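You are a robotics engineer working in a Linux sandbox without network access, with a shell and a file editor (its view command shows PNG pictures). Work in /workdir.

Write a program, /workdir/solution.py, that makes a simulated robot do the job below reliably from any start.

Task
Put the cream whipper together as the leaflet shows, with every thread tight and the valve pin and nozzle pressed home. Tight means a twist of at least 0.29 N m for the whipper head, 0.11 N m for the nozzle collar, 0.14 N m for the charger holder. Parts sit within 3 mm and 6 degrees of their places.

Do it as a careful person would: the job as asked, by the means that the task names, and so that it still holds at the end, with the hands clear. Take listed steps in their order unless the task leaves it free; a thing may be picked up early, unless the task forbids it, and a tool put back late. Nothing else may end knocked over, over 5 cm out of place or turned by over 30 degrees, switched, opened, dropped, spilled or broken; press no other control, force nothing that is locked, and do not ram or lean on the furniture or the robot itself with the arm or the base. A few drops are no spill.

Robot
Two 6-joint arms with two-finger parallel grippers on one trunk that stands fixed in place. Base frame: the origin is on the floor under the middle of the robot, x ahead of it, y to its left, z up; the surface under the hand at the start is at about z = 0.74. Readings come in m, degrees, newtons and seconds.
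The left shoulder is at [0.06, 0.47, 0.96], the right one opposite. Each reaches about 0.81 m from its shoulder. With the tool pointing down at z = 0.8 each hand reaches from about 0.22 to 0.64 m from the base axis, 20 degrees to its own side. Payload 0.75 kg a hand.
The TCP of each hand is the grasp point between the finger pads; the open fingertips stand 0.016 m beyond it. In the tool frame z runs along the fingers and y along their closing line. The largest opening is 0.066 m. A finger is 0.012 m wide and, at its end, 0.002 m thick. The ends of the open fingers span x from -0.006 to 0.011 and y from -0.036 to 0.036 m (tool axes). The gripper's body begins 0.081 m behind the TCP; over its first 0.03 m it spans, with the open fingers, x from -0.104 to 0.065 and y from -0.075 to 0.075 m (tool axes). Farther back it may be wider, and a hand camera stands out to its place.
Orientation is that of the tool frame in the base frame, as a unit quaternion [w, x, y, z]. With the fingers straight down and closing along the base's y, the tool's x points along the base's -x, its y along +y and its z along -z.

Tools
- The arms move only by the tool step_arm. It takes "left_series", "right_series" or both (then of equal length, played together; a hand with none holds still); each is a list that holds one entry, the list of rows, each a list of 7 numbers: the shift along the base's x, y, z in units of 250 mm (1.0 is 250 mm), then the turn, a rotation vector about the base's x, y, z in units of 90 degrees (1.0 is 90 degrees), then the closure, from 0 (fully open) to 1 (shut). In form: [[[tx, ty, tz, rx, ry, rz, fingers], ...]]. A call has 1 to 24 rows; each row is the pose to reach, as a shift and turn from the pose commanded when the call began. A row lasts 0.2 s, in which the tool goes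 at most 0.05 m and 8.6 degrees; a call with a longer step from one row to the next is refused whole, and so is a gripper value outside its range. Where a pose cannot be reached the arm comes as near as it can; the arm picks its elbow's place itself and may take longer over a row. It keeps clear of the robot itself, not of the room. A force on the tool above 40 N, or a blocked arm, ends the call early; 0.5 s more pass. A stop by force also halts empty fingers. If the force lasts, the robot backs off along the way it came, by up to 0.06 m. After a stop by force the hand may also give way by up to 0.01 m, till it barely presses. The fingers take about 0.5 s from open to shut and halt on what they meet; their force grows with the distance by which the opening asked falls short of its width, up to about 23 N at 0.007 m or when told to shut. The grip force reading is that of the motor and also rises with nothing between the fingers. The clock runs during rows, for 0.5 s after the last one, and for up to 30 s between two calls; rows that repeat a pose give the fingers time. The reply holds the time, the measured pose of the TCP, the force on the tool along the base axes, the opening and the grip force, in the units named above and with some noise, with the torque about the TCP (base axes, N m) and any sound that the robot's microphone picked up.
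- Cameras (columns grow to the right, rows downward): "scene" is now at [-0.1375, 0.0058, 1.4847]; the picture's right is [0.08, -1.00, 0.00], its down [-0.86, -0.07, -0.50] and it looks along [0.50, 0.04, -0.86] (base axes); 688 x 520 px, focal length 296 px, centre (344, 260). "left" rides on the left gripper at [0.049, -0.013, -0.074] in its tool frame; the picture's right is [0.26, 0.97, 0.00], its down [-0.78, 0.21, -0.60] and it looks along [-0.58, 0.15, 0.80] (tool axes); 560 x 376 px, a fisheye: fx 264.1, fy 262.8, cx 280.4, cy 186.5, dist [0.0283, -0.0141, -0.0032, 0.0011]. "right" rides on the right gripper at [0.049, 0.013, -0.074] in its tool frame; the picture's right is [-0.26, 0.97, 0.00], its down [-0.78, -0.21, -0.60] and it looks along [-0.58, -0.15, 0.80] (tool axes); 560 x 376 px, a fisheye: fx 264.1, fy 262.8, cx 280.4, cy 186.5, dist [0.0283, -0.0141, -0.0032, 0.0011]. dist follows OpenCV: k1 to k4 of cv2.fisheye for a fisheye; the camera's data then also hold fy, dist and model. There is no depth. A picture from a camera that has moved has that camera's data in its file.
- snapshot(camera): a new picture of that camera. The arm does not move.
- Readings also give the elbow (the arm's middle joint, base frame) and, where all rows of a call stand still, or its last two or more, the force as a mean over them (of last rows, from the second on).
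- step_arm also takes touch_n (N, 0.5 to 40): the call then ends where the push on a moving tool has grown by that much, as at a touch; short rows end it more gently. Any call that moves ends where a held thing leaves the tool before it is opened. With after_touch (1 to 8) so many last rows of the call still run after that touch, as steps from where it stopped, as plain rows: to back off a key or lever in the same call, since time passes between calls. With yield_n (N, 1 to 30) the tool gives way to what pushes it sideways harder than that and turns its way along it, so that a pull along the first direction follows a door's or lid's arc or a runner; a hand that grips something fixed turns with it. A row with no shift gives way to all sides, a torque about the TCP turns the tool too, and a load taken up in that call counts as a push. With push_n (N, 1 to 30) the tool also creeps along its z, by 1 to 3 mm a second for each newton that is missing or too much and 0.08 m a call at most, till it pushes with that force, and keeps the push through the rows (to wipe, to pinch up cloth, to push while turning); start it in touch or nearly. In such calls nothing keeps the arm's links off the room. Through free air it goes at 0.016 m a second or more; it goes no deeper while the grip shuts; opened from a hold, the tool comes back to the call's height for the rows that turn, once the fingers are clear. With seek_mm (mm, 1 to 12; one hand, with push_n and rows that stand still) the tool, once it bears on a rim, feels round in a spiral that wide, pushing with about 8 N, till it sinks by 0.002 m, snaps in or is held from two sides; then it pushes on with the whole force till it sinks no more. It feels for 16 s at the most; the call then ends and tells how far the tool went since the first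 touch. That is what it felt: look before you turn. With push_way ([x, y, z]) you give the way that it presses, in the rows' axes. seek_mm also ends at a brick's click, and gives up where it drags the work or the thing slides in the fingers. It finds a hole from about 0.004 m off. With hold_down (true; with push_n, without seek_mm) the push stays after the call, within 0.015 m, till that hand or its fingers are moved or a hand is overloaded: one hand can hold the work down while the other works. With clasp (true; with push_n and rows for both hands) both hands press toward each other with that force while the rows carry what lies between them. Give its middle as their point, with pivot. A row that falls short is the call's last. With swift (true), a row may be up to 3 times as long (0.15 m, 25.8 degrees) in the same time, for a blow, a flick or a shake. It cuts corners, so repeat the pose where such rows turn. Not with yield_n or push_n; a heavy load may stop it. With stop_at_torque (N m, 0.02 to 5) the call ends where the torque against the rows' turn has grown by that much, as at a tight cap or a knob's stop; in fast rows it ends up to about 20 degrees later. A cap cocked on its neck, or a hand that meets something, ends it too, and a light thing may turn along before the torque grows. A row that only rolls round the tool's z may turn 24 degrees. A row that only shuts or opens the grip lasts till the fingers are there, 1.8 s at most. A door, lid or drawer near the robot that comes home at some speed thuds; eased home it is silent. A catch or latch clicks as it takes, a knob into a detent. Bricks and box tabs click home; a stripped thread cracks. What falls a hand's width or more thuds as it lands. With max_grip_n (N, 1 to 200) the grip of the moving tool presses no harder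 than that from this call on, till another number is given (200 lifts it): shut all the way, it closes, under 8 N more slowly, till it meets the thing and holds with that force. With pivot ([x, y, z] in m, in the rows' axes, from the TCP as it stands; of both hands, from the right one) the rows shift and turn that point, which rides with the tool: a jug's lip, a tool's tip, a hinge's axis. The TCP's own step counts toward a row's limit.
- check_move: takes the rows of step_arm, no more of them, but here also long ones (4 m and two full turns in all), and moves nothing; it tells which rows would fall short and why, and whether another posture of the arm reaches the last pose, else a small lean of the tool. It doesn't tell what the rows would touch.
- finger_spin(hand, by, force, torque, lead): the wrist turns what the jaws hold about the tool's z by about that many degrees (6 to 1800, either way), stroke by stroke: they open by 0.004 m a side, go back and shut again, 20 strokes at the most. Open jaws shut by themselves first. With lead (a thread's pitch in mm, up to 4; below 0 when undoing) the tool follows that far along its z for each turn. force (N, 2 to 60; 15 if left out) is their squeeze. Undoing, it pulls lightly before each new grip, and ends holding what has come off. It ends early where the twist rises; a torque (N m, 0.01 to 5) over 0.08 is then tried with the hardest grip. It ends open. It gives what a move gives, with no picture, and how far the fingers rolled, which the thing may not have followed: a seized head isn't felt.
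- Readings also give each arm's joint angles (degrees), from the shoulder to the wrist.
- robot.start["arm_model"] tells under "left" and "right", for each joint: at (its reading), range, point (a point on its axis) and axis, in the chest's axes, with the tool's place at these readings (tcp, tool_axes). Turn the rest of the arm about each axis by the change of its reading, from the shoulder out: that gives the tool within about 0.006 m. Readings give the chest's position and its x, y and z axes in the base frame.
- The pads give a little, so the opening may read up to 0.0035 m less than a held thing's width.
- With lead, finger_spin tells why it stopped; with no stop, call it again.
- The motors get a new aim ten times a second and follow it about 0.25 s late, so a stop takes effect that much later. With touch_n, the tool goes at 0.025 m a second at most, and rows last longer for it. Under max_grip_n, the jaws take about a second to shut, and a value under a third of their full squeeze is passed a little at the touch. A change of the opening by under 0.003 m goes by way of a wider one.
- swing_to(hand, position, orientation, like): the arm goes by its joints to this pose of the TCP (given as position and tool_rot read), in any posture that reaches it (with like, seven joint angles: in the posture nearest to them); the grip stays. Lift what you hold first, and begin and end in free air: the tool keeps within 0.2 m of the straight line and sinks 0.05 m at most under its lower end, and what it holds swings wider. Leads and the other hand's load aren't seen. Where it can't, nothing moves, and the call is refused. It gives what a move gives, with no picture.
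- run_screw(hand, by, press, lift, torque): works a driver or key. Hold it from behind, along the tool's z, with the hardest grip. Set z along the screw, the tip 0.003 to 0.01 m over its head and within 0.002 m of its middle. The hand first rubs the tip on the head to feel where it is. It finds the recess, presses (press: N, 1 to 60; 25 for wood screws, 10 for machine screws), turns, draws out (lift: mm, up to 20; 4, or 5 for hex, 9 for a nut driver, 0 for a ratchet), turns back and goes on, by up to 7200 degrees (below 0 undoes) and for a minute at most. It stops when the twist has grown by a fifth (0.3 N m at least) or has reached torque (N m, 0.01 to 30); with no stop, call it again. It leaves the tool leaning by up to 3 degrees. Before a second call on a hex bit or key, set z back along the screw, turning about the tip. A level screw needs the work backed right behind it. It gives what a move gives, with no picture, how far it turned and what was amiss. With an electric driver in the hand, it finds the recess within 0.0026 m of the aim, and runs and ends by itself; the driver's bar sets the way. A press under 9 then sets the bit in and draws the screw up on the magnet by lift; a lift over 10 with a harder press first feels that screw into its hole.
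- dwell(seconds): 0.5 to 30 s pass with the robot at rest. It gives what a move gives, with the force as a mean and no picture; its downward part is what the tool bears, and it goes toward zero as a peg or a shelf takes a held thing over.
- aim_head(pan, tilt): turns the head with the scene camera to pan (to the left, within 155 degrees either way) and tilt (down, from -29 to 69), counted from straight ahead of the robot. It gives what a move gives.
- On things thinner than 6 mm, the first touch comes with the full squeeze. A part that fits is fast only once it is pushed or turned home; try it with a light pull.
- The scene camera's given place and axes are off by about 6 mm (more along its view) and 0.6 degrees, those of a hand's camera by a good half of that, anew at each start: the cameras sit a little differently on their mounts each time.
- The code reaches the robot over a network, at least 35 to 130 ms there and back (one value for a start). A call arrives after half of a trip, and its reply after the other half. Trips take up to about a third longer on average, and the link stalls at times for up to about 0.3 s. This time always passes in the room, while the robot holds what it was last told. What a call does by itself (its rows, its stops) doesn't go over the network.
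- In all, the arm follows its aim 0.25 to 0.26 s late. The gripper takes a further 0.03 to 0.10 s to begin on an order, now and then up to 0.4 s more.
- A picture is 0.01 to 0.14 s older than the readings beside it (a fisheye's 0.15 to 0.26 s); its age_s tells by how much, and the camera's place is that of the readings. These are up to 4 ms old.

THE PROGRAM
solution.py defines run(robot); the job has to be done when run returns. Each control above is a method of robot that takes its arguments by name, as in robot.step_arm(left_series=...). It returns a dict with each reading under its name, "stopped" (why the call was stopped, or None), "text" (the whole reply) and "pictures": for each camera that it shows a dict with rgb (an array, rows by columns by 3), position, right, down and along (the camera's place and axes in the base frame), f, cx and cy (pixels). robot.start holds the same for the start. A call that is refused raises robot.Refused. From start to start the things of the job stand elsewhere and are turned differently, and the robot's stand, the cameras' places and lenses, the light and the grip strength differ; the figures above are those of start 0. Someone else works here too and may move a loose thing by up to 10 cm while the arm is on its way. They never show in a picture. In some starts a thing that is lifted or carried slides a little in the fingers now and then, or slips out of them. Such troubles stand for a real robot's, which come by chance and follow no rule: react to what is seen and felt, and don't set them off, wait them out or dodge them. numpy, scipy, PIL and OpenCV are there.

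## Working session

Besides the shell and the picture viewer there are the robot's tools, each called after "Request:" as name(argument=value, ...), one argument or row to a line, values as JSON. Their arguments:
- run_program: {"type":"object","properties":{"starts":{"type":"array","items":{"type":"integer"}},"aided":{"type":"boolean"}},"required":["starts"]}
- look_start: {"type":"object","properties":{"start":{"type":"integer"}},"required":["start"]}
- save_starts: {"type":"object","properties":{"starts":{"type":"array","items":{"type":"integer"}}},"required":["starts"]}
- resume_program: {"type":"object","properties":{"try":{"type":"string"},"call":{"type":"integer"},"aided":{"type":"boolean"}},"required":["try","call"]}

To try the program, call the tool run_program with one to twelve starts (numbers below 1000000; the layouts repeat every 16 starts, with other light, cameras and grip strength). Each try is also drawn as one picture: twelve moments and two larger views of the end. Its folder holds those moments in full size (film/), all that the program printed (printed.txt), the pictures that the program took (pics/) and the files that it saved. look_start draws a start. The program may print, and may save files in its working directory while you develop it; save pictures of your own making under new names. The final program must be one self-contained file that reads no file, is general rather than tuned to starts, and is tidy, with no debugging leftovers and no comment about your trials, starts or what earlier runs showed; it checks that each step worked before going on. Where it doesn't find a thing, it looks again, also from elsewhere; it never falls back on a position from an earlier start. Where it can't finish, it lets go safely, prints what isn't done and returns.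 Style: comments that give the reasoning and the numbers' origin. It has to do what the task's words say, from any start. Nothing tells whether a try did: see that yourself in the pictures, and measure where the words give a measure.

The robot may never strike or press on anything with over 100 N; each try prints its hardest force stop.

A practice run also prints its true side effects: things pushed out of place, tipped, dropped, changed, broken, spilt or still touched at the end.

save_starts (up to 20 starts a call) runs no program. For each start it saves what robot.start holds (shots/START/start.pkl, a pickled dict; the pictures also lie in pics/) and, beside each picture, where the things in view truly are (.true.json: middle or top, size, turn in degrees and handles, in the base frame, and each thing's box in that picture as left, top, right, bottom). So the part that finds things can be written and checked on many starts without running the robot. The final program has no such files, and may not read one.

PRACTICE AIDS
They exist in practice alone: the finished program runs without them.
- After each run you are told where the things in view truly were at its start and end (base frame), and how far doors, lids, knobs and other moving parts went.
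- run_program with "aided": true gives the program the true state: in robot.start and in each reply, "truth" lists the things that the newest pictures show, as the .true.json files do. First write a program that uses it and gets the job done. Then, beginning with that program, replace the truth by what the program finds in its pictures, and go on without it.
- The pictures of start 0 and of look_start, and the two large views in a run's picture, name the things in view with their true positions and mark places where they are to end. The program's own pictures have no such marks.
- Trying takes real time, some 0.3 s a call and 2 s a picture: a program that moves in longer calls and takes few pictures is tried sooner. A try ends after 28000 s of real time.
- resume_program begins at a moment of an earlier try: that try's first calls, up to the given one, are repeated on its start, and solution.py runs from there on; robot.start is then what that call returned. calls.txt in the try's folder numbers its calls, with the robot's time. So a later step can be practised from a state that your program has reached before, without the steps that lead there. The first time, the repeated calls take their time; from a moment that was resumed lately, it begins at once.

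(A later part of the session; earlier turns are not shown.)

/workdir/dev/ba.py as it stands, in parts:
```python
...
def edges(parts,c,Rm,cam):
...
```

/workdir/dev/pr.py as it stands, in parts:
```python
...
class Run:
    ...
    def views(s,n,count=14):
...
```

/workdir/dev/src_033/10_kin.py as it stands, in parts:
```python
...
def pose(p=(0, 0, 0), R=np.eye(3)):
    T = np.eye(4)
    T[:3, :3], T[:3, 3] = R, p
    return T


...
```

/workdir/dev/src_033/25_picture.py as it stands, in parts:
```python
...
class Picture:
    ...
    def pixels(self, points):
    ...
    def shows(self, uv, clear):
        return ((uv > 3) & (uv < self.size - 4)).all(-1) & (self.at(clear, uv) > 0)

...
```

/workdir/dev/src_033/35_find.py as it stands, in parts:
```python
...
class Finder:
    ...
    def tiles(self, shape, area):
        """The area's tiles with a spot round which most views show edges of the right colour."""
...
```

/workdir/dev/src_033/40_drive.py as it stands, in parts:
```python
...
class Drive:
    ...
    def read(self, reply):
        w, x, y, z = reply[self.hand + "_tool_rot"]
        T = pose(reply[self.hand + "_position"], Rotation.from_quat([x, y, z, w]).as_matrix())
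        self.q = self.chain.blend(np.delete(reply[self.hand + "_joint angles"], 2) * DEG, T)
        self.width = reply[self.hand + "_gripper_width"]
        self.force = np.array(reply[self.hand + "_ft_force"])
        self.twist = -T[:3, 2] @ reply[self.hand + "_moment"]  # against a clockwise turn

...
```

```bash
cd /workdir; ls runs/035_start124/pics | head -40; cat dev/pr.py dev/s8.py; cat dev/src/25_picture.py; sed -n 1,209p dev/src/20_shapes.py
```

```text
000_left.json
000_left.png
000_right.json
000_right.png
000_scene.json
000_scene.png
005_scene.json
005_scene.png
007_left.json
007_left.png
010_left.json
010_left.png
013_left.json
013_left.png
015_left.json
015_left.png
018_left.json
018_left.png
020_left.json
020_left.png
024_right.json
024_right.png
027_right.json
027_right.png
030_right.json
030_right.png
032_right.json
032_right.png
034_right.json
034_right.png
037_right.json
037_right.png
039_right.json
039_right.png
042_right.json
042_right.png
050_scene.json
050_scene.png
052_left.json
052_left.png
# offline replay from the pictures of an unaided run (needs shots/START/start.pkl)
exec(open('/workdir/dev/dbg.py').read())
import json,os,copy
class Run:
    def __init__(s,run):
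        s.dir='/workdir/runs/%s/pics/'%run; s.J=Job(types.SimpleNamespace(start=pickle.load(open('/workdir/shots/%s/start.pkl'%run.split('start')[1],'rb')))); s.W=s.J.world
        s.files={int(f.split('_')[0]):f[:-4] for f in os.listdir(s.dir) if f.endswith('.png') and not f.startswith('000')}; s.ns=sorted(s.files)
    def pic(s,n,width=.0655):
        f=s.files[n]; c=f.split('_')[1]; d=json.load(open(s.dir+f+'.json')); d['rgb']=cv2.imread(s.dir+f+'.png')[...,::-1].copy(); p=Picture(c,d); p.rgb=d['rgb']; p.n=n
        if c!='scene':
            dr=s.J.link.drives[c]; dr.q=dr.chain.solve(p.pose@inverse(s.W.base[c+' camera'])); dr.width=width; dr.closure=0 if width>.064 else 1
        s.W.prepare(p); return p
    def views(s,n,count=14):
        W,J=s.W,s.J; scene=s.pic(n)
        if J.front is None:
            F=Finder(W,[scene]); W.put('tray','table',F.tray(),spread(0,2,5,0)); W.fit(scene,'tray'); W.stand('leaflet',F.leaflet(),8); J.front=F.front()
        W.loosen('tray',spread(0,1,3,0)); taken=[]; i=s.ns.index(n)
        for m in s.ns[i+1:i+1+count]:
            p=s.pic(m); W.fit(p,'tray'); taken.append((p,inverse(W.pose('tray'))@p.pose))
        W.aim(scene)
        for p,f in taken: p.pose=W.pose('tray')@f
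        s.pics=[scene]+[p for p,_ in taken]; return s.pics
    def survey(s,n):
        s.J.views=lambda:s.views(n)
        try: s.J.survey()
        except Trouble as e: print('TROUBLE',e)
    def show(s,*names):
        W=s.W; print(' | '.join('%s %s ax%s'%(n[:3],(carry(W.pose(n),SHAPES[n].middle)*1000).round().astype(int),W.pose(n)[:3,2].round(1)) for n in names if n in W.parent),flush=True)
    def seat(s,*names):
        for n in names: s.W.put(n,SEATS[n].base,pose([SEATS[n].aside,0,SEATS[n].home]),spread(.3,3,.3,2))
    def examine(s,n,name):
        h=s.J.left if 'left' in s.files[n] else s.J.right; s.p=s.pic(n); h.snapshot=lambda:s.p; SC.clear()
        try: r=h.examine(name)
        except Trouble as e: r='TROUBLE'
        print('examine',n,r,np.sort([v for k,v in SC if k==name])[::-1][:4],end=' '); s.show(name)
SC=[]; _fit=World.fit
def _f(s,p,n): r=_fit(s,p,n); SC.append((n,r)); return r
World.fit=_f
_search=Finder.search
def _s(s,n,a,t,*k): r=_search(s,n,a,t,*k); VERB and print('   search',n,len(t),round(float(r[0]),2)); return r
Finder.search=_s; VERB=True
exec(open('sv.py').read())
SCO=[]
_se=Finder.search
def _s(s,n,*a): r=_se(s,n,*a); SCO.append((n,r[0])); return r
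Finder.search=_s
for s in sys.argv[1:]:
    D,S,W,pics,_=resurvey('../runs/'+s); TP=setup_truth(D,W); F=Finder(W,pics); t1=time.time(); SCO.clear(); front=Finder(W,pics[:1]).front()
    try: F.identify(PARTS,((front-.013,front+.467),(-.6,.5)),{})
    except Trouble as e: print(e)
    o=[]
    for n in PARTS:
        if n in W.parent:
            P=W.local(n); m=SHAPES[n].middle
            o.append('%s %d%s %s'%(n[:3],np.linalg.norm(carry(P,m)-carry(TP[n],m))*1000,' a%d'%(np.arccos(np.clip(P[:3,2]@TP[n][:3,2],-1,1))/DEG) if P[2,2]<.9 or TP[n][2,2]<.9 else ' y%d'%(wrap(yaw_of(P)-yaw_of(TP[n]))/DEG) if n=='head' else '','/'.join('%.2f'%v for k,v in SCO if k==n)))
    print(s[9:],' | '.join(o),'%.0fs'%(time.time()-t1),flush=True)


# ---------------------------------------------------------------------------------------------
# Pictures.
# ---------------------------------------------------------------------------------------------

VIVID = ("red", "brass")  # nothing else in the room has these colours


class Picture:
    """One picture with its lens, its colours sorted into classes and its edges."""

    BINS = 12  # edge directions are told apart in steps of 15 degrees

    def __init__(self, camera, data):
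        self.camera = camera
        self.focal = np.array([data["f"], data.get("fy", data["f"])])
        self.centre = np.array([data["cx"], data["cy"]])
        self.fisheye = data["dist"] if data.get("model") == "fisheye" else None
        left, _, right = np.linalg.svd(np.array([data[k] for k in ("right", "down", "along")]).T)
        self.pose = pose(data["position"], left @ right)
        rgb = np.asarray(data["rgb"], np.float32)
        self.size = np.array(rgb.shape[1::-1])
        # The lens blurs in linear light, so only there does an edge keep its place.
        self.light = cv2.GaussianBlur((rgb / 255) ** 2.2, (0, 0), 0.5)
        soft = cv2.GaussianBlur(rgb, (0, 0), 0.8)
        self.colours = self.sort_colours(soft)
        # A coloured part's edges lie within 3 pixels of its colour; steel takes on any.
        self.tints = {name: cv2.dilate(np.uint8(mask), np.ones((7, 7))) > 0
                      for name, mask in [*self.colours.items(), (None, soft[..., 0] >= 0)]}
        # Edges must stand out of the grain, which the median slope of the picture measures.
        dx, dy = cv2.Sobel(soft, cv2.CV_32F, 1, 0), cv2.Sobel(soft, cv2.CV_32F, 0, 1)
        self.grain = np.median(np.hypot(dx, dy).max(2)[soft.mean(2) > 40])
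        self.edges = self.edge_distances(soft, 6 + 1.5 * self.grain)
        self.clear = np.ones(rgb.shape[:2], np.uint8)  # 0 where the robot is in the way
        if self.fisheye is not None:
            v, u = np.indices(rgb.shape[:2])
            self.clear[np.hypot(u - self.centre[0], v - self.centre[1]) > 1.06 * self.focal[0]] = 0

    @staticmethod
    def sort_colours(soft):
        """Red, brass, blue and black pixels. Most of the room is grey, which sets the white.

        Brass that mirrors the blue tray looks green.
        """
        level = np.log(soft + 8)
        grey = level.mean(2)
        red, blue = (level[..., k] - level[..., 1] for k in (0, 2))
        lit = (grey > np.log(60)) & (grey < np.log(230))
        red, blue = red - np.median(red[lit]), blue - np.median(blue[lit])
        around = cv2.morphologyEx(grey, cv2.MORPH_CLOSE, np.ones((61, 61)))
        return {"red": (red > 0.3) & (red > -2 * blue),
                "brass": np.where(red > 0, (blue < -0.2) & (red < -2 * blue),
                                  (blue < 0) & (red < -0.2)),
                "blue": (blue > 0.2) & (red < -0.15),
                "black": (grey < around - 0.45) & (grey < np.log(85)) & (blue < 0.3) & (red < 0.2)}

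    def edge_distances(self, soft, least):
        """For each direction, the distance to the nearest edge that runs so, in quarter pixels."""
        dx, dy = cv2.Sobel(soft, cv2.CV_32F, 1, 0), cv2.Sobel(soft, cv2.CV_32F, 0, 1)
        edge = cv2.Canny(dx.astype(np.int16), dy.astype(np.int16), least, 1.8 * least,
                         L2gradient=True) > 0
        dx, dy = np.atleast_3d(dx, dy)
        twice = np.arctan2((2 * dx * dy).sum(2), (dx * dx - dy * dy).sum(2))
        layers = (np.uint8(~edge | (np.cos(twice - 2 * np.pi * k / self.BINS) < np.cos(40 * DEG)))
                  for k in range(self.BINS))
        distances = (cv2.distanceTransform(layer, cv2.DIST_L2, 5) for layer in layers)
        return np.array([np.uint8(4 * distance.clip(0, 63) + 0.5) for distance in distances])

    def pixels(self, points):
        X = (points - self.pose[:3, 3]) @ self.pose[:3, :3]
        if self.fisheye is None:
            return X[..., :2] / np.maximum(X[..., 2:], MM) * self.focal + self.centre
        r = np.hypot(X[..., :1], X[..., 1:2]) + 1e-12
        angle = np.minimum(np.arctan2(r, X[..., 2:]), 1.7)
        bent = angle * np.polyval([*self.fisheye[::-1], 1], angle * angle)
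        return X[..., :2] * (bent / r) * self.focal + self.centre

    def slopes(self, points):
        """The points' pixels, and how these change as the points shift."""
        uv = self.pixels(points + np.eye(4, 3)[:, None] * 1e-6)
        return uv[3], np.moveaxis(uv[:3] - uv[3], 0, -1) / 1e-6

    def normals(self, points, tangents):
        t = unit(self.pixels(points + 0.1 * MM * tangents) - self.pixels(points))
        return np.stack([t[..., 1], -t[..., 0]], -1)

    def at(self, layer, uv, *index):
        """A layer's values at these pixels; off the picture, those of its border."""
        u, v = np.moveaxis(np.clip(uv + 0.5, 0, self.size - 1).astype(int), -1, 0)
        return layer[(*index, v, u)]

    def shows(self, uv, clear):
        return ((uv > 3) & (uv < self.size - 4)).all(-1) & (self.at(clear, uv) > 0)

    def direction(self, normals):
        turn = np.arctan2(normals[..., 1], normals[..., 0]) / np.pi
        return np.round(turn * self.BINS).astype(int) % self.BINS

    def gaps(self, edges, uv, normals):
        return self.at(edges, uv, self.direction(normals)) / 4

    def cover(self, clear, points, margin):
        """Blanks what the convex lump round these points covers, and `margin` pixels more."""
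        # The outline is convex on a flat film; a fisheye then bends its sides.
        eye = self.pose[:3, 3]
        toward = turn_onto(UP, unit(points.mean(0) - eye))
        X = (points - eye) @ toward
        X = X / np.maximum(X[:, 2:], MM)
        rim = X[ConvexHull(X[:, :2]).vertices]
        rim = np.linspace(unit(rim), unit(np.roll(rim, -1, 0)), 8, axis=1).reshape(-1, 3)
        if toward[:, 2] @ self.pose[:3, 2] > 0:
            rim = np.clip(self.pixels(eye + rim @ toward.T), -3000, 3000).round().astype(np.int32)
            cv2.fillPoly(clear, [rim], 0)
            cv2.polylines(clear, [rim], True, 0, 2 * margin)

    def snap(self, layer, uv, normals, reach):
        """How far along each normal the likeliest edge lies, and whether there is one."""
        steps = np.arange(-reach - 1, reach + 1.1, 0.5)
        line = np.float32(uv[:, None] + steps[:, None] * normals[:, None])
        light = np.atleast_3d(cv2.remap(layer, line, None, cv2.INTER_CUBIC,
                                        borderMode=cv2.BORDER_REPLICATE))
        slope = np.linalg.norm(light[:, 2:] - light[:, :-2], axis=2)
        level = 255 * np.maximum(light, 0) ** (1 / 2.2)
        contrast = abs(level[:, 3:-1] - level[:, 1:-3]).max(2)
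        before, here, after, steps = slope[:, :-2], slope[:, 1:-1], slope[:, 2:], steps[2:-2]
        peak = (here > before) & (here >= after) & (contrast > 0.8 + self.grain / 5)
        worth = peak * np.sqrt(contrast) * np.exp(-(steps / reach) ** 2)
        best = np.arange(len(uv)), worth.argmax(1)
        bend = np.minimum(before - 2 * here + after, -1e-9)[best]
        return steps[best[1]] + 0.25 * (before - after)[best] / bend, worth[best] > 0


# ---------------------------------------------------------------------------------------------
# Shapes, measured in close pictures of the parts. Sizes are in mm; each part stands on z = 0
# the way up that it has in the leaflet.
# ---------------------------------------------------------------------------------------------

def block(x, y, z, rounding=0, R=np.eye(3)):
    """A box to keep clear of, by its spans in mm; `rounding` widens it all round its z."""
    spans = np.array([x, y, z]) * MM
    return pose(R @ spans.mean(1), R), np.ptp(spans, axis=1) / 2, rounding * MM


class Shape:
    """Turned solids about upright axes, plus straight edges.

    A solid is (x, y, profile). The profile runs from the foot up the outside and down the
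    inside, as (radius, height, shows): `shows` has "c" if the circle there makes a good edge in
    a picture, and "s" if the side from there to the next point makes a good silhouette.
    A line is (from, to, facing): it only shows from the side that `facing` points to.
    `tops` are the ways to rest upside down: a tilt, after a spin about its axis, in degrees.
    """

    def __init__(self, colour, solids=(), lines=(), blocks=(), tops=()):
        self.colour, self.blocks, self.bulges = colour, list(blocks), list(blocks)
        self.circles, self.sides, walls = [], [], [np.zeros((0, 6))]
        for x, y, profile in solids:
            for (r0, z0, shows), (r1, z1, _) in zip(profile, profile[1:] + profile[:1]):
                wall = np.array([x, y, r0, z0, r1, z1 + 1e-3 * (z0 == z1)]) * MM
                if r0 or r1:
                    walls.append(wall[None])
                if "c" in shows:
                    self.circles.append(wall[:4])
                if "s" in shows:
                    self.sides.append(wall)
                if z1 > z0 and r0:
                    self.blocks.append(block((x, x), (y, y), (z0, z1), max(r0, r1)))
        self.walls = np.vstack(walls)
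        self.lines = [(np.array(a) * MM, np.array(b) * MM, np.array(n)) for a, b, n in lines]
        ring = np.arange(16) * np.pi / 8
        self.hull = np.array([(x + r * np.cos(a), y + r * np.sin(a), z)
                              for x, y, r, z in self.walls[:, :4] for a in ring]
                             + [end for line in self.lines for end in line[:2]])
        self.height = self.hull[:, 2].max()
        self.radius = max((r for _, _, r, _ in self.circles), default=0)
        self.middle = UP * self.height / 2
        self.core = Shape(colour, solids[:1]) if len(solids) > 1 else self
        self.tumbled = [rot_z(heading) @ rot_y(tilt * DEG) @ rot_z(spin * DEG)
                        for tilt, spin in [(90, 0), *tops]
                        for heading in {90: ROUND, 180: [0]}.get(tilt, ROUND[::2])]

    def resting(self, spot, R):
        """The pose, turned by R, in which it rests on the point `spot` with its middle over it."""
        return pose(spot - (R @ self.middle) * [1, 1, 0] - UP * (self.hull @ R[2]).min(), R)

    def outline(self, eye, step):
        """Points on the edges seen from `eye`, about `step` apart, and the edges' directions."""
        points, tangents = [], []

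        def straight(a, b):
            n = int(np.clip(np.linalg.norm(b - a) / step, 2, 20))
            points.append(a + np.outer((np.arange(n) + 1) / (n + 1), b - a))
            tangents.append(np.tile(unit(b - a), (n, 1)))

        for x, y, r, z in self.circles:
            a = np.linspace(0, 2 * np.pi, int(np.clip(2 * np.pi * r / step, 8, 40)), endpoint=False)
            points.append(np.c_[x + r * np.cos(a), y + r * np.sin(a), z + 0 * a])
            tangents.append(np.c_[-np.sin(a), np.cos(a), 0 * a])
        for x, y, r0, z0, r1, z1 in self.sides:
            # A cone's silhouettes lie where the line of sight grazes it.
            graze = (r0 + (r1 - r0) * (eye[2] - z0) / (z1 - z0)) / np.hypot(eye[0] - x, eye[1] - y)
            for turn in (-1, 1) if abs(graze) < 0.95 else ():
                a = np.arctan2(eye[1] - y, eye[0] - x) + turn * np.arccos(graze)
                straight(*(np.array([x + r * np.cos(a), y + r * np.sin(a), z])
                           for r, z in ((r0, z0), (r1, z1))))
        for a, b, facing in self.lines:
            if (eye - a) @ facing >= 0:
                straight(a, b)
        return np.vstack(points), np.vstack(tangents)

    def hides(self, points, eye):
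        """Which points lie behind one of the solids' walls, as seen from `eye`."""
        x, y, r0, z0, r1, z1 = self.walls.T
        far = np.linalg.norm(eye - points, axis=1, keepdims=True)
        dx, dy, dz = ((eye - points) / far).T[..., None]
        px, py, pz = points[:, :1] - x, points[:, 1:2] - y, points[:, 2:]
        slope = (r1 - r0) / (z1 - z0)
        r = r0 + slope * (pz - z0)
        a = dx * dx + dy * dy - (slope * dz) ** 2 + 1e-12
        b = px * dx + py * dy - r * slope * dz
        square = b * b - a * (px * px + py * py - r * r)
        hidden = np.zeros(len(points), bool)
        for root in (-1, 1):
            t = (root * np.sqrt(np.maximum(square, 0)) - b) / a
            along = (pz + t * dz - z0) / (z1 - z0)
            hidden |= ((square > 0) & (t > MM) & (t < far) & (along >= 0) & (along <= 1)).any(1)
        return hidden


def visible_edges(shown, hiding, eye, focal):
    """The edges, some 4 pixels apart, of (shape, pose) pairs that other such pairs don't hide."""
    points, tangents = [], []
    for shape, T in shown:
        own = carry(inverse(T), eye)
        at, along = shape.outline(own, 4 * np.linalg.norm(own - shape.middle) / focal)
        points.append(carry(T, at))
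        tangents.append(along @ T[:3, :3].T)
    points, tangents = np.vstack(points), np.vstack(tangents)
    for shape, T in hiding:
        into = inverse(T)
        seen = ~shape.hides(carry(into, points), carry(into, eye))
        points, tangents = points[seen], tangents[seen]
    return points, tangents


def tray_lines():
    """A side's foot bounds the blue where its wall faces the camera, else its top does."""
    lines = []
    for turn, (foot, top, half) in enumerate([(133.9, 135, 83), (94.6, 95, 123)] * 2):
        R = rot_z(turn * np.pi / 2)
        for out, z, way in ((foot, 0, 1), (top, 12.2, -1)):
            lines.append((R @ [out, -half, z], R @ [out, half, z], way * R[:, 0]))
    return lines


def loop_lines(*corners):
    return [(a, b, (0, 0, 0)) for a, b in zip(corners, corners[1:] + corners[:1])]


def finger_shape(width):
    """Both fingers' outlines in the tool's frame: the far edge, the tip and the back."""
    lines = []
    for side in (-1, 1):
        for a, b, facing in (((-2.9, 0.1, 14), (-24.1, 6.0, -45), -side),
                             ((7, 0, 16.5), (-2, 0, 16.5), -side),
                             ((8.45, 3.45, 13), (14.1, 15.4, -15), 0)):
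            a, b = ((x, side * (width / MM / 2 + y), z) for x, y, z in (a, b))
            lines.append((a, b, (0, facing, 0)))
    return Shape(None, lines=lines)


# What one finger covers in its camera's picture, as two convex lumps: blade and knuckle.
# The second number counts outward from the pad.
FINGER_LUMPS = [np.array(lump) * MM for lump in (
    [(-2.5, 0, 16.5), (8, 0, 16.5), (8, 2.5, 16.5), (-2.5, 2.5, 16.5), (-32, 8, -67),
     (16, 4, -25), (16, 20, -25), (-32, 30, -67), (16, 8, -67), (16, 30, -67)],
    [(x, y, z) for x, z in ((14, -24), (22, -28), (26, -36), (26, -46), (14, -67), (0, -40))
     for y in (4 - (z + 24) / 10, 22 - (z + 24) / 2.5)])]


def lever_lines():
    """The head's lever, a wedge. A top edge shows well only with the head's top behind it."""
    def corner(side, y, z):
        return 7 * side, y, z
    lines = [(corner(-1, y, z), corner(1, y, z), facing) for y, z, facing in (
        (14, 36.4, (0, 1, 0)), (14, 31.3, (0, -1, 0)), (35.6, 39.8, (0, -1, 1)),
        (36.5, 38.8, -UP))]
    for side in (-1, 1):
        lines += [(corner(side, 14, 36.4), corner(side, 35.6, 39.8), (-side, 0, 0)),
                  (corner(side, 14, 31.3), corner(side, 25.8, 31.3), (side, 0, 0)),
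                  (corner(side, 25.8, 31.3), corner(side, 36.5, 38.8), (side, 0, 0))]
    return lines


TRAY_HALF, TRAY_FLOOR = np.array([135, 95]) * MM, 4 * MM
OUTLET, INLET = -14, 16  # along the head's x; its lever points along its y

SHAPES = {
    "tray": Shape("blue", lines=tray_lines(), blocks=[
        *(block((-133, 133), (y, y), (0, 12), 2) for y in (-93, 93)),
        *(block((x, x), (-93, 93), (0, 12), 2) for x in (-133, 133)),
        # A socket on the side toward the robot, and a peg on the other.
        block((5, 5), (50, 50), (0, 18), 8), block((5, 5), (-50, -50), (0, 18), 5)]),
    "leaflet": Shape(None, lines=loop_lines((-209.7, -95.8, 5), (209.7, -95.8, 5),
                                            (209.7, 54, 265), (-209.7, 54, 265)), blocks=[
        block((-210, 210), (-96, 97), (0, 10)),
        block((-210, 210), (-86, -30), (-44, 258), 0, rot_exp([-30 * DEG, 0, 0]))]),
    "bottle": Shape(None, [(0, 0, [
        (0, 0, ""), (32.2, 0, "c"), (33, 1, "s"), (33, 124.5, "c"), (30.9, 129.5, "c"),
        (23.5, 129.5, "s"), (23.5, 151.3, "c"), (21.9, 151.3, "c"), (21.9, 100, ""),
        (0, 100, "")])]),
    "gasket": Shape("red", [(0, 0, [
        (25.3, 0, "c"), (29.7, 0, "c"), (29.7, 7.4, "c"), (25.3, 7.4, "c")])]),
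    "sieve": Shape(None, [(0, 0, [
        (0, 0, ""), (19.2, 0, "c"), (20, 1, "s"), (20, 23.3, ""), (23.2, 23.3, "cs"),
        (23.3, 31.3, "c"), (17.6, 31.3, "c"), (17.6, 3, ""), (0, 3, "")])], tops=[(180, 0)]),
    "head": Shape(None, [
        (0, 0, [(0, 24, ""), (25.3, 24, "c"), (25.3, 0, "c"), (30, 0, "cs"), (30, 29.4, "c"),
                (27.4, 31.3, "c"), (0, 31.3, "")]),
        (OUTLET, 0, [(0, 31.3, ""), (8.1, 31.3, "cs"), (8, 41.2, ""), (7.7, 41.7, "c"),
                     (5.5, 41.7, "c"), (5.5, 31.3, "")]),
        (INLET, 0, [(0, 31.3, ""), (5.9, 31.3, "cs"), (5.9, 43.5, ""), (4.8, 44.4, "c"),
                    (0, 44.4, "")])],
        lever_lines(), [block((-7, 7), (14, 36.5), (31, 40))],
        # The faces of its hull that its middle lies over: on two or three of stubs, rim and lever.
        tops=[(175, -148), (151, 94), (128, -154), (125, -27)]),
    "pin": Shape("brass", [(0, 0, [
        (0, 0, ""), (3.6, 0, "c"), (4.6, 1, "s"), (4.6, 9.8, ""), (6, 9.8, "cs"), (6, 21.1, "c"),
        (5.4, 22, "c"), (0, 22, "")])], tops=[(180, 0)]),
    "collar": Shape("black", [(0, 0, [
        (0, 0, ""), (12, 0, "cs"), (12, 27.6, "c"), (6, 27.6, "s"), (6, 37.6, ""), (4.7, 38.5, "c"),
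        (0, 38.5, "")])]),
    "nozzle": Shape("red", [(0, 0, [
        (0, 0, ""), (9.2, 0, "cs"), (9.2, 12.6, "s"), (6.9, 29.5, "c"), (4.7, 29.5, "c"),
        (4.7, 5, ""), (0, 5, "")])], tops=[(180, 0)]),
    "holder": Shape(None, [(0, 0, [
        (0, 0, ""), (12.5, 0, "cs"), (12.4, 78, ""), (6.9, 85.8, "c"), (0, 85.8, "")])]),
}
PARTS = ("bottle", "gasket", "sieve", "head", "pin", "collar", "nozzle", "holder")
```

Request:
save_starts(
  starts=[115,116,118,120,121,123,124,126],
)

```text
shots/115: start.pkl, pics/000_scene.true.json, pics/000_right.true.json, pics/000_left.true.json
shots/116: start.pkl, pics/000_scene.true.json, pics/000_right.true.json, pics/000_left.true.json
shots/118: start.pkl, pics/000_scene.true.json, pics/000_right.true.json, pics/000_left.true.json
shots/120: start.pkl, pics/000_scene.true.json, pics/000_right.true.json, pics/000_left.true.json
shots/121: start.pkl, pics/000_scene.true.json, pics/000_right.true.json, pics/000_left.true.json
shots/123: start.pkl, pics/000_scene.true.json, pics/000_right.true.json, pics/000_left.true.json
shots/124: start.pkl, pics/000_scene.true.json, pics/000_right.true.json, pics/000_left.true.json
shots/126: start.pkl, pics/000_scene.true.json, pics/000_right.true.json, pics/000_left.true.json
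```

```bash
cd /workdir/dev; export OMP_NUM_THREADS=1 OPENBLAS_NUM_THREADS=1; cat dbg.py sv.py; cat > g1.py <<'E'
exec(open('pr.py').read())
R=Run('035_start124'); pics=R.views(5); W=R.W
P=pose([.280,-.053,.744]); tiles=[]
print(W.pose('tray')[:3,3])
for p in pics:
    uv=p.pixels(np.array([.283,-.05,.763]))
    if not p.shows(uv,p.clear*0+1): continue
    u,v=uv.astype(int); pad=lambda a:np.pad(a,((50,50),(50,50))+((0,0),)*(a.ndim-2))[v:v+100,u:u+100]
    a=pad(p.rgb); b=np.dstack([pad(np.uint8(p.colours['black'])*255),pad(np.uint8(p.edges.min(0)==0)*255),pad(np.uint8(p.colours['blue'])*120)])
    tiles.append(cv2.resize(np.vstack([a,b]),None,fx=2,fy=2,interpolation=cv2.INTER_NEAREST)); print(p.n,p.camera,p.rgb[v-2:v+3,u-2:u+3].mean((0,1)))
cv2.imwrite('/tmp/a.png',np.hstack(tiles)[...,::-1])
E
python3 g1.py
```

```text
# offline: Job with the state of a run just before snapshot call n (1-based count as in notes)
exec(open('/workdir/dev/sv.py').read().replace("exec(open('/workdir/dev/rp.py').read())","exec(open('/workdir/dev/rp.py').read().replace('[1-4]*','[1-7]*'))"))
def at(run,n,D=None):
    D=D or load('/workdir/runs/'+run); J=Job(types.SimpleNamespace(start=D['start'])); L=D['log']
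    k=n-1
    while L[k]['world'] is None: k-=1
    e=L[k]; restore(J.world,e['world'])
    for h,d in J.link.drives.items():
        for f in L[:k+1][::-1]:
            if 'left_position' in f['r']: d.read(f['r']); break
        d.closure=e['closure'][h]; d.aim=e['aim'][h]
    S=D['extra'].get('surveys'); J.front=S[0]['front'] if S else None
    c=e['a']['camera']; p=Picture(c,e['r']['pictures'][c]); p.rgb=e['r']['pictures'][c]['rgb']; J.world.prepare(p)
    return D,J,J.world,p
def calls(D,a,b,h='right'):
    for k in range(a-1,b):
        e=D['log'][k]; r=e['r']
        if e['tool']=='snapshot': print(k+1,'snap',e['a']['camera']); continue
        s=e['a'].get(h+'_series')
        print(k+1,e['tool'][:5],len(s[0]) if s else '-',(np.array(r[h+'_position'])*1000).round(1),(e['q'][h]/DEG).round(2),'a-q',((e['aim'][h]-e['q'][h])/DEG).round(2),'F',r[h+'_ft_force'],'w',r[h+'_gripper_width'],r.get('stopped') or '')
# offline: survey pictures of a run, with the state at identify()
exec(open('/workdir/dev/rp.py').read())
def restore(W,st):
    W.x,W.cov,W.base,W.parent,W.last=st['x'].copy(),st['cov'].astype(float),dict(st['base']),dict(st['parent']),dict(st['last'])
def survey(path,k=0):
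    D=load(path); S=D['extra']['surveys'][k]; W,G=replay(D); pics=[]
    for p in G:
        i=[j for j,e in enumerate(D['log']) if e is p.e][0]
        if i>=S['n']: break
        restore(W,p.e['world']); W.prepare(p); pics.append(p)
    pics=pics[-len(S['poses']):]
    restore(W,S['world'])
    for p,T in zip(pics,S['poses']): p.pose=T
    return D,S,W,pics
def truepose(D,k):
    t=D['truth'][k]
    if t['tilt']>45:
        return None
    return tpose(k,t)
def setup_truth(D,W):
    Tt=tpose('tray',D['truth']['tray']); Te=W.local('tray')
    if abs(wrap(yaw_of(Tt)-yaw_of(Te)))>np.pi/2: Tt=Tt@pose(R=rot_z(np.pi))
    C=Te@inverse(Tt); out={}
    for k in PARTS:
        t=D['truth'][k]
        if t['tilt']>45: 
            out[k]=C@SHAPES[k].resting(np.r_[t['centre'][:2],t['foot_top_z'][0]-TABLE_Z],rot_z(t['yaw']*DEG-np.pi/2)@rot_y(np.pi/2))
        else: out[k]=C@tpose(k,t)
    return out
def edgeview(W,p,TP):
    im=(255*(p.rgb/255.)**.8).astype(np.uint8); im[p.clear==0]//=3
    im[p.edges.min(0)==0]=(255,0,255)
    im=cv2.resize(im,None,fx=1.5,fy=1.5,interpolation=cv2.INTER_NEAREST)
    for n,P in TP.items():
        T=W.pose('table')@P; g=[(SHAPES[n],pose())]
        pts,_=visible_edges(g,g,carry(inverse(T),p.pose[:3,3]),p.focal[0])
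        for uv in p.pixels(carry(T,pts)):
            if abs(uv).max()<2000: cv2.circle(im,tuple(np.round(((uv+.5)*1.5-.5)*4).astype(int)),4,(0,255,0),-1,cv2.LINE_AA,2)
    return im
def resurvey(path):
    D=load(path); W,G=replay(D); pics=[]; sh=[]; taken=[]
    n=D['extra']['surveys'][0]['n']
    for p in G:
        if [j for j,e in enumerate(D['log']) if e is p.e][0]>=n: break
        W.prepare(p); pics.append(p)
        if p.camera=='scene':
            F=Finder(W,[p]); W.put('tray','table',F.tray(),spread(0,2,5,0)); sh.append(W.fit(p,'tray'))
            st=D['extra']['surveys'][0]['world']; W.stand('leaflet',st['base']['leaflet'],8); W.loosen('tray',spread(0,1,3,0))
        else:
            sh.append(W.fit(p,'tray')); taken.append((p,inverse(W.pose('tray'))@p.pose))
    W.aim(pics[0])
    for p,f in taken: p.pose=W.pose('tray')@f
    return D,D['extra']['surveys'][0],W,pics,sh
[0.35 0.06 0.74]
5 scene [42.76 51.4  71.08]
7 left [26.8  29.56 33.92]
13 left [18.6  20.48 24.96]
18 left [ 7.96 10.44 15.72]
20 left [3.68 3.6  4.48]
30 right [ 87.    97.04 110.92]
32 right [108.16 116.28 126.04]
```

View /tmp/a.png

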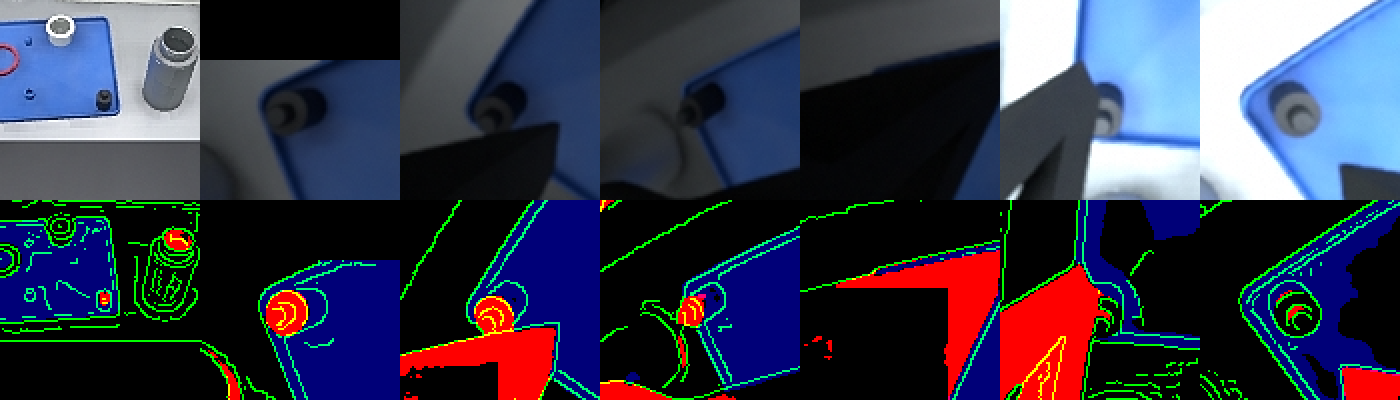

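```bash
cd /workdir; for s in 120 121; do echo == $s; grep "search bottle\|DROPPED\|TOPPLED\|TROUBLE\| bottle est" runs/035_start$s/notes.txt | cut -c1-150 | head -42; done; echo == 126;  grep "search sieve\|DROPPED\|TOPPLED\|TROUBLE\| sieve est" runs/035_start126/notes.txt | cut -c1-150 | tail -34;  echo == 115;  grep "search head\|DROPPED\|TOPPLED\|TROUBLE\| head est" runs/035_start115/notes.txt | cut -c1-170 | tail -40
```

```text
== 120
35 7s 1m   search bottle 1 0.44
35 14s 1m    bottle est[ 365 -199  815] t0 true[ 363 -199  816] t0 y92
37 15s 2m   choose True [0.89] bottle est[ 366 -200  815] t0 true[ 363 -199  816] t0 y92
48 16s 2m DROPPED at 0.5
48 16s 2m TROUBLE the right arm was stopped: practice drop @ relocate set_down put_down _bring bring travel check
86 24s 3m   search bottle 1 0.16
86 86s 5m   search bottle 25 0.29
86 86s 5m TROUBLE not found: bottle @ survey identify
123 93s 6m   search bottle 1 0.18
123 154s 8m   search bottle 25 0.28
123 154s 8m TROUBLE not found: bottle @ survey identify
160 162s 10m   search bottle 1 0.2
160 224s 13m   search bottle 25 0.3
160 224s 13m TROUBLE not found: bottle @ survey identify
197 233s 15m   search bottle 1 0.19
197 297s 19m   search bottle 25 0.28
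197 297s 19m TROUBLE not found: bottle @ survey identify
234 305s 20m   search bottle 1 0.19
234 358s 23m   search bottle 25 0.3
234 358s 23m TROUBLE not found: bottle @ survey identify
271 366s 25m   search bottle 1 0.21
271 428s 26m   search bottle 25 0.28
271 428s 26m TROUBLE not found: bottle @ survey identify
308 437s 28m   search bottle 1 0.17
308 500s 30m   search bottle 25 0.3
308 500s 30m    bottle est[ 293 -259  773] t90 true[ 292 -259  773] t90 y138
310 502s 31m   choose True [0.88 0.63 0.25] bottle est[ 295 -260  772] t89 true[ 292 -259  773] t90 y138
330 504s 31m   choose True [0.92 0.3 ] bottle est[ 335 -192  774] t89 true[ 332 -190  773] t90 y165
331 504s 31m relocated True bottle est[ 335 -192  774] t89 true[ 332 -190  773] t90 y165
334 505s 31m   choose True [0.84 0.63 0.28] bottle est[ 334 -192  773] t89 true[ 332 -190  773] t90 y165
357 506s 32m   choose True [0.84] bottle est[ 330 -191  817] t0 true[ 328 -189  816] t0 y12
358 506s 32m relocated True bottle est[ 330 -191  817] t0 true[ 328 -189  816] t0 y12
== 121
34 7s 1m   search bottle 1 0.41
34 13s 1m    bottle est[ 444 -113  816] t0 true[ 440 -109  816] t0 y158
36 14s 2m   choose True [0.92] bottle est[ 443 -116  815] t0 true[ 440 -109  816] t0 y158
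49 15s 2m DROPPED at 0.7
49 15s 2m TROUBLE the right arm was stopped: practice drop @ relocate set_down put_down _bring bring travel check
87 22s 3m   search bottle 1 0.42
87 22s 3m    bottle est[ 420 -134  815] t0 true[ 418 -128  816] t0 y159
89 23s 4m   choose True [0.88] bottle est[ 420 -136  815] t0 true[ 418 -128  816] t0 y159
104 24s 4m TOPPLED bottle -90
104 24s 4m TROUBLE practice topple @ _mount topple relocate set_down put
142 32s 5m   search bottle 1 0.23
142 91s 7m   search bottle 25 0.27
142 91s 7m TROUBLE not found: bottle @ survey identify
178 100s 9m   search bottle 1 0.22
178 165s 12m   search bottle 25 0.29
178 165s 12m TROUBLE not found: bottle @ survey identify
214 174s 14m   search bottle 1 0.23
214 240s 18m   search bottle 25 0.27
214 240s 18m TROUBLE not found: bottle @ survey identify
250 247s 20m   search bottle 1 0.23
250 302s 22m   search bottle 25 0.29
250 302s 22m TROUBLE not found: bottle @ survey identify
286 310s 24m   search bottle 1 0.23
286 367s 25m   search bottle 25 0.29
286 367s 25m TROUBLE not found: bottle @ survey identify
322 375s 27m   search bottle 1 0.23
322 441s 29m   search bottle 25 0.3
322 441s 29m TROUBLE not found: bottle @ survey identify
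358 449s 31m   search bottle 1 0.23
358 509s 32m   search bottle 25 0.28
358 509s 32m TROUBLE not found: bottle @ survey identify
394 517s 34m   search bottle 1 0.22
394 574s 36m   search bottle 25 0.3
394 574s 36m    bottle est[ 414 -170  772] t89 true[ 413 -162  773] t90 y-168
396 574s 37m   choose True [0.89 0.55 0.47] bottle est[ 411 -171  771] t89 true[ 413 -162  773] t90 y-168
417 576s 37m   choose True [0.84] bottle est[ 422 -146  814] t0 true[ 421 -137  816] t0 y-13
418 576s 37m relocated True bottle est[ 422 -146  814] t0 true[ 421 -137  816] t0 y-13
== 126
267 116s 11m TROUBLE the right arm was stopped: practice drop @ mount insert _bring bring travel check
305 123s 13m   search sieve 1 0.28
305 170s 16m   search sieve 26 0.28
305 170s 16m TROUBLE not found: sieve @ survey identify
341 178s 17m   search sieve 1 0.29
341 218s 19m   search sieve 26 0.32
341 218s 19m    sieve est[ 572 -340  765] t90 true[254 -93 762] t81 y-28
341 219s 19m relocated False sieve est[ 572 -340  765] t90 true[254 -93 762] t81 y-28
341 219s 19m TROUBLE neither hand can move the sieve @ _mount mount fetch shift
377 225s 21m   search sieve 1 0.3
377 263s 22m   search sieve 26 0.3
377 263s 22m TROUBLE not found: sieve @ survey identify
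413 270s 24m   search sieve 1 0.27
413 310s 25m   search sieve 26 0.27
413 310s 25m TROUBLE not found: sieve @ survey identify
449 318s 26m   search sieve 1 0.29
449 367s 28m   search sieve 26 0.29
449 367s 28m TROUBLE not found: sieve @ survey identify
485 375s 30m   search sieve 1 0.28
485 418s 30m   search sieve 26 0.28
485 418s 30m TROUBLE not found: sieve @ survey identify
521 425s 32m   search sieve 1 0.31
521 480s 33m   search sieve 26 0.31
521 480s 33m    sieve est[251 -89 757] t0 true[254 -93 762] t81 y-28
524 482s 33m   choose True [0.6  0.59 0.57] sieve est[251 -90 762] t94 true[254 -93 762] t81 y-28
527 484s 34m   choose True [0.66 0.65 0.63] sieve est[249 -93 762] t92 true[254 -93 762] t81 y-28
528 484s 34m relocated True sieve est[249 -93 762] t92 true[254 -93 762] t81 y-28
531 485s 34m   choose True [0.89 0.53 0.5 ] sieve est[249 -93 763] t81 true[254 -93 762] t81 y-28
533 486s 34m relocated True sieve est[249 -93 763] t81 true[254 -93 762] t81 y-28
535 486s 34m   choose True [0.91 0.51] sieve est[250 -94 760] t80 true[254 -93 762] t81 y-28
558 489s 35m   choose True [0.9] sieve est[354 -81 757] t0 true[358 -82 756] t0 y-67
559 489s 35m relocated True sieve est[354 -81 757] t0 true[358 -82 756] t0 y-67
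561 489s 35m   choose True [0.93] sieve est[354 -81 757] t0 true[358 -82 756] t0 y-67
586 491s 36m   attach sieve [  0.9   0.8 128. ] sieve est[ 307 -200  885] t0 true[ 310 -201  884] t0 y-67
== 115
397 265s 23m    head est[ 567 -211  769] t124 y41 true[ 472 -346  768] t90 y32
400 272s 23m   choose True [0.6  0.52 0.5 ] head est[ 556 -226  775] t79 y-156 true[ 472 -346  768] t90 y32
402 272s 23m relocated True head est[ 556 -226  775] t79 y-156 true[ 472 -346  768] t90 y32
405 281s 24m   choose False [0.37 0.34 0.28] head est[ 556 -226  775] t79 y-156 true[ 472 -346  768] t90 y32
405 281s 24m TROUBLE the head is not where it was @ mount fetch shift relocate take examine
444 289s 25m   search head 1 0.27
444 455s 30m   search head 73 0.37
444 455s 30m    head est[ 564 -196  768] t127 y141 true[ 472 -346  768] t90 y32
447 461s 31m   choose True [0.63 0.61 0.59] head est[ 553 -188  773] t83 y-142 true[ 472 -346  768] t90 y32
449 461s 31m relocated True head est[ 553 -188  773] t83 y-142 true[ 472 -346  768] t90 y32
452 469s 31m   choose False [0.43 0.31 0.29] head est[ 553 -188  773] t83 y-142 true[ 472 -346  768] t90 y32
452 469s 31m TROUBLE the head is not where it was @ mount fetch shift relocate take examine
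491 476s 33m   search head 1 0.27
491 628s 37m   search head 73 0.36
491 628s 37m    head est[ 567 -161  769] t124 y41 true[ 472 -346  768] t90 y32
494 636s 37m   choose True [0.57 0.51 0.48] head est[ 554 -173  774] t80 y-159 true[ 472 -346  768] t90 y32
496 636s 37m relocated True head est[ 554 -173  774] t80 y-159 true[ 472 -346  768] t90 y32
498 646s 38m   choose True [0.6  0.55 0.4 ] head est[ 568 -179  768] t131 y139 true[ 472 -346  768] t90 y32
499 646s 38m relocated True head est[ 568 -179  768] t131 y139 true[ 472 -346  768] t90 y32
502 653s 38m   choose False [0.48 0.47 0.46] head est[ 568 -180  768] t131 y139 true[ 472 -346  768] t90 y32
502 653s 38m TROUBLE the head is not where it was @ mount fetch shift relocate take examine
541 662s 39m   search head 1 0.26
541 836s 42m   search head 73 0.34
541 836s 42m    head est[ 567 -143  769] t124 y41 true[ 472 -346  768] t90 y32
544 842s 42m   choose False [0.49 0.47 0.46] head est[ 567 -143  769] t124 y41 true[ 472 -346  768] t90 y32
544 842s 42m TROUBLE the head is not where it was @ mount fetch shift relocate take examine
583 849s 44m   search head 1 0.28
583 1001s 46m   search head 73 0.35
583 1001s 46m    head est[561 -92 768] t127 y141 true[ 472 -346  768] t90 y32
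586 1009s 46m   choose False [0.51 0.5  0.34] head est[561 -92 768] t127 y141 true[ 472 -346  768] t90 y32
586 1009s 46m TROUBLE the head is not where it was @ mount fetch shift relocate take examine
625 1016s 47m   search head 1 0.28
625 1194s 50m   search head 73 0.37
625 1194s 50m    head est[564 -59 769] t124 y41 true[ 472 -346  768] t90 y32
628 1199s 50m   choose False [0.42 0.36 0.34] head est[564 -59 769] t124 y41 true[ 472 -346  768] t90 y32
628 1199s 50m TROUBLE the head is not where it was @ mount fetch shift relocate take examine
667 1206s 52m   search head 1 0.26
667 1378s 54m   search head 73 0.38
667 1378s 54m    head est[ 564 -238  769] t124 y41 true[ 472 -346  768] t90 y32
670 1385s 55m   choose True [0.56 0.53 0.52] head est[ 555 -251  773] t80 y177 true[ 472 -346  768] t90 y32
```

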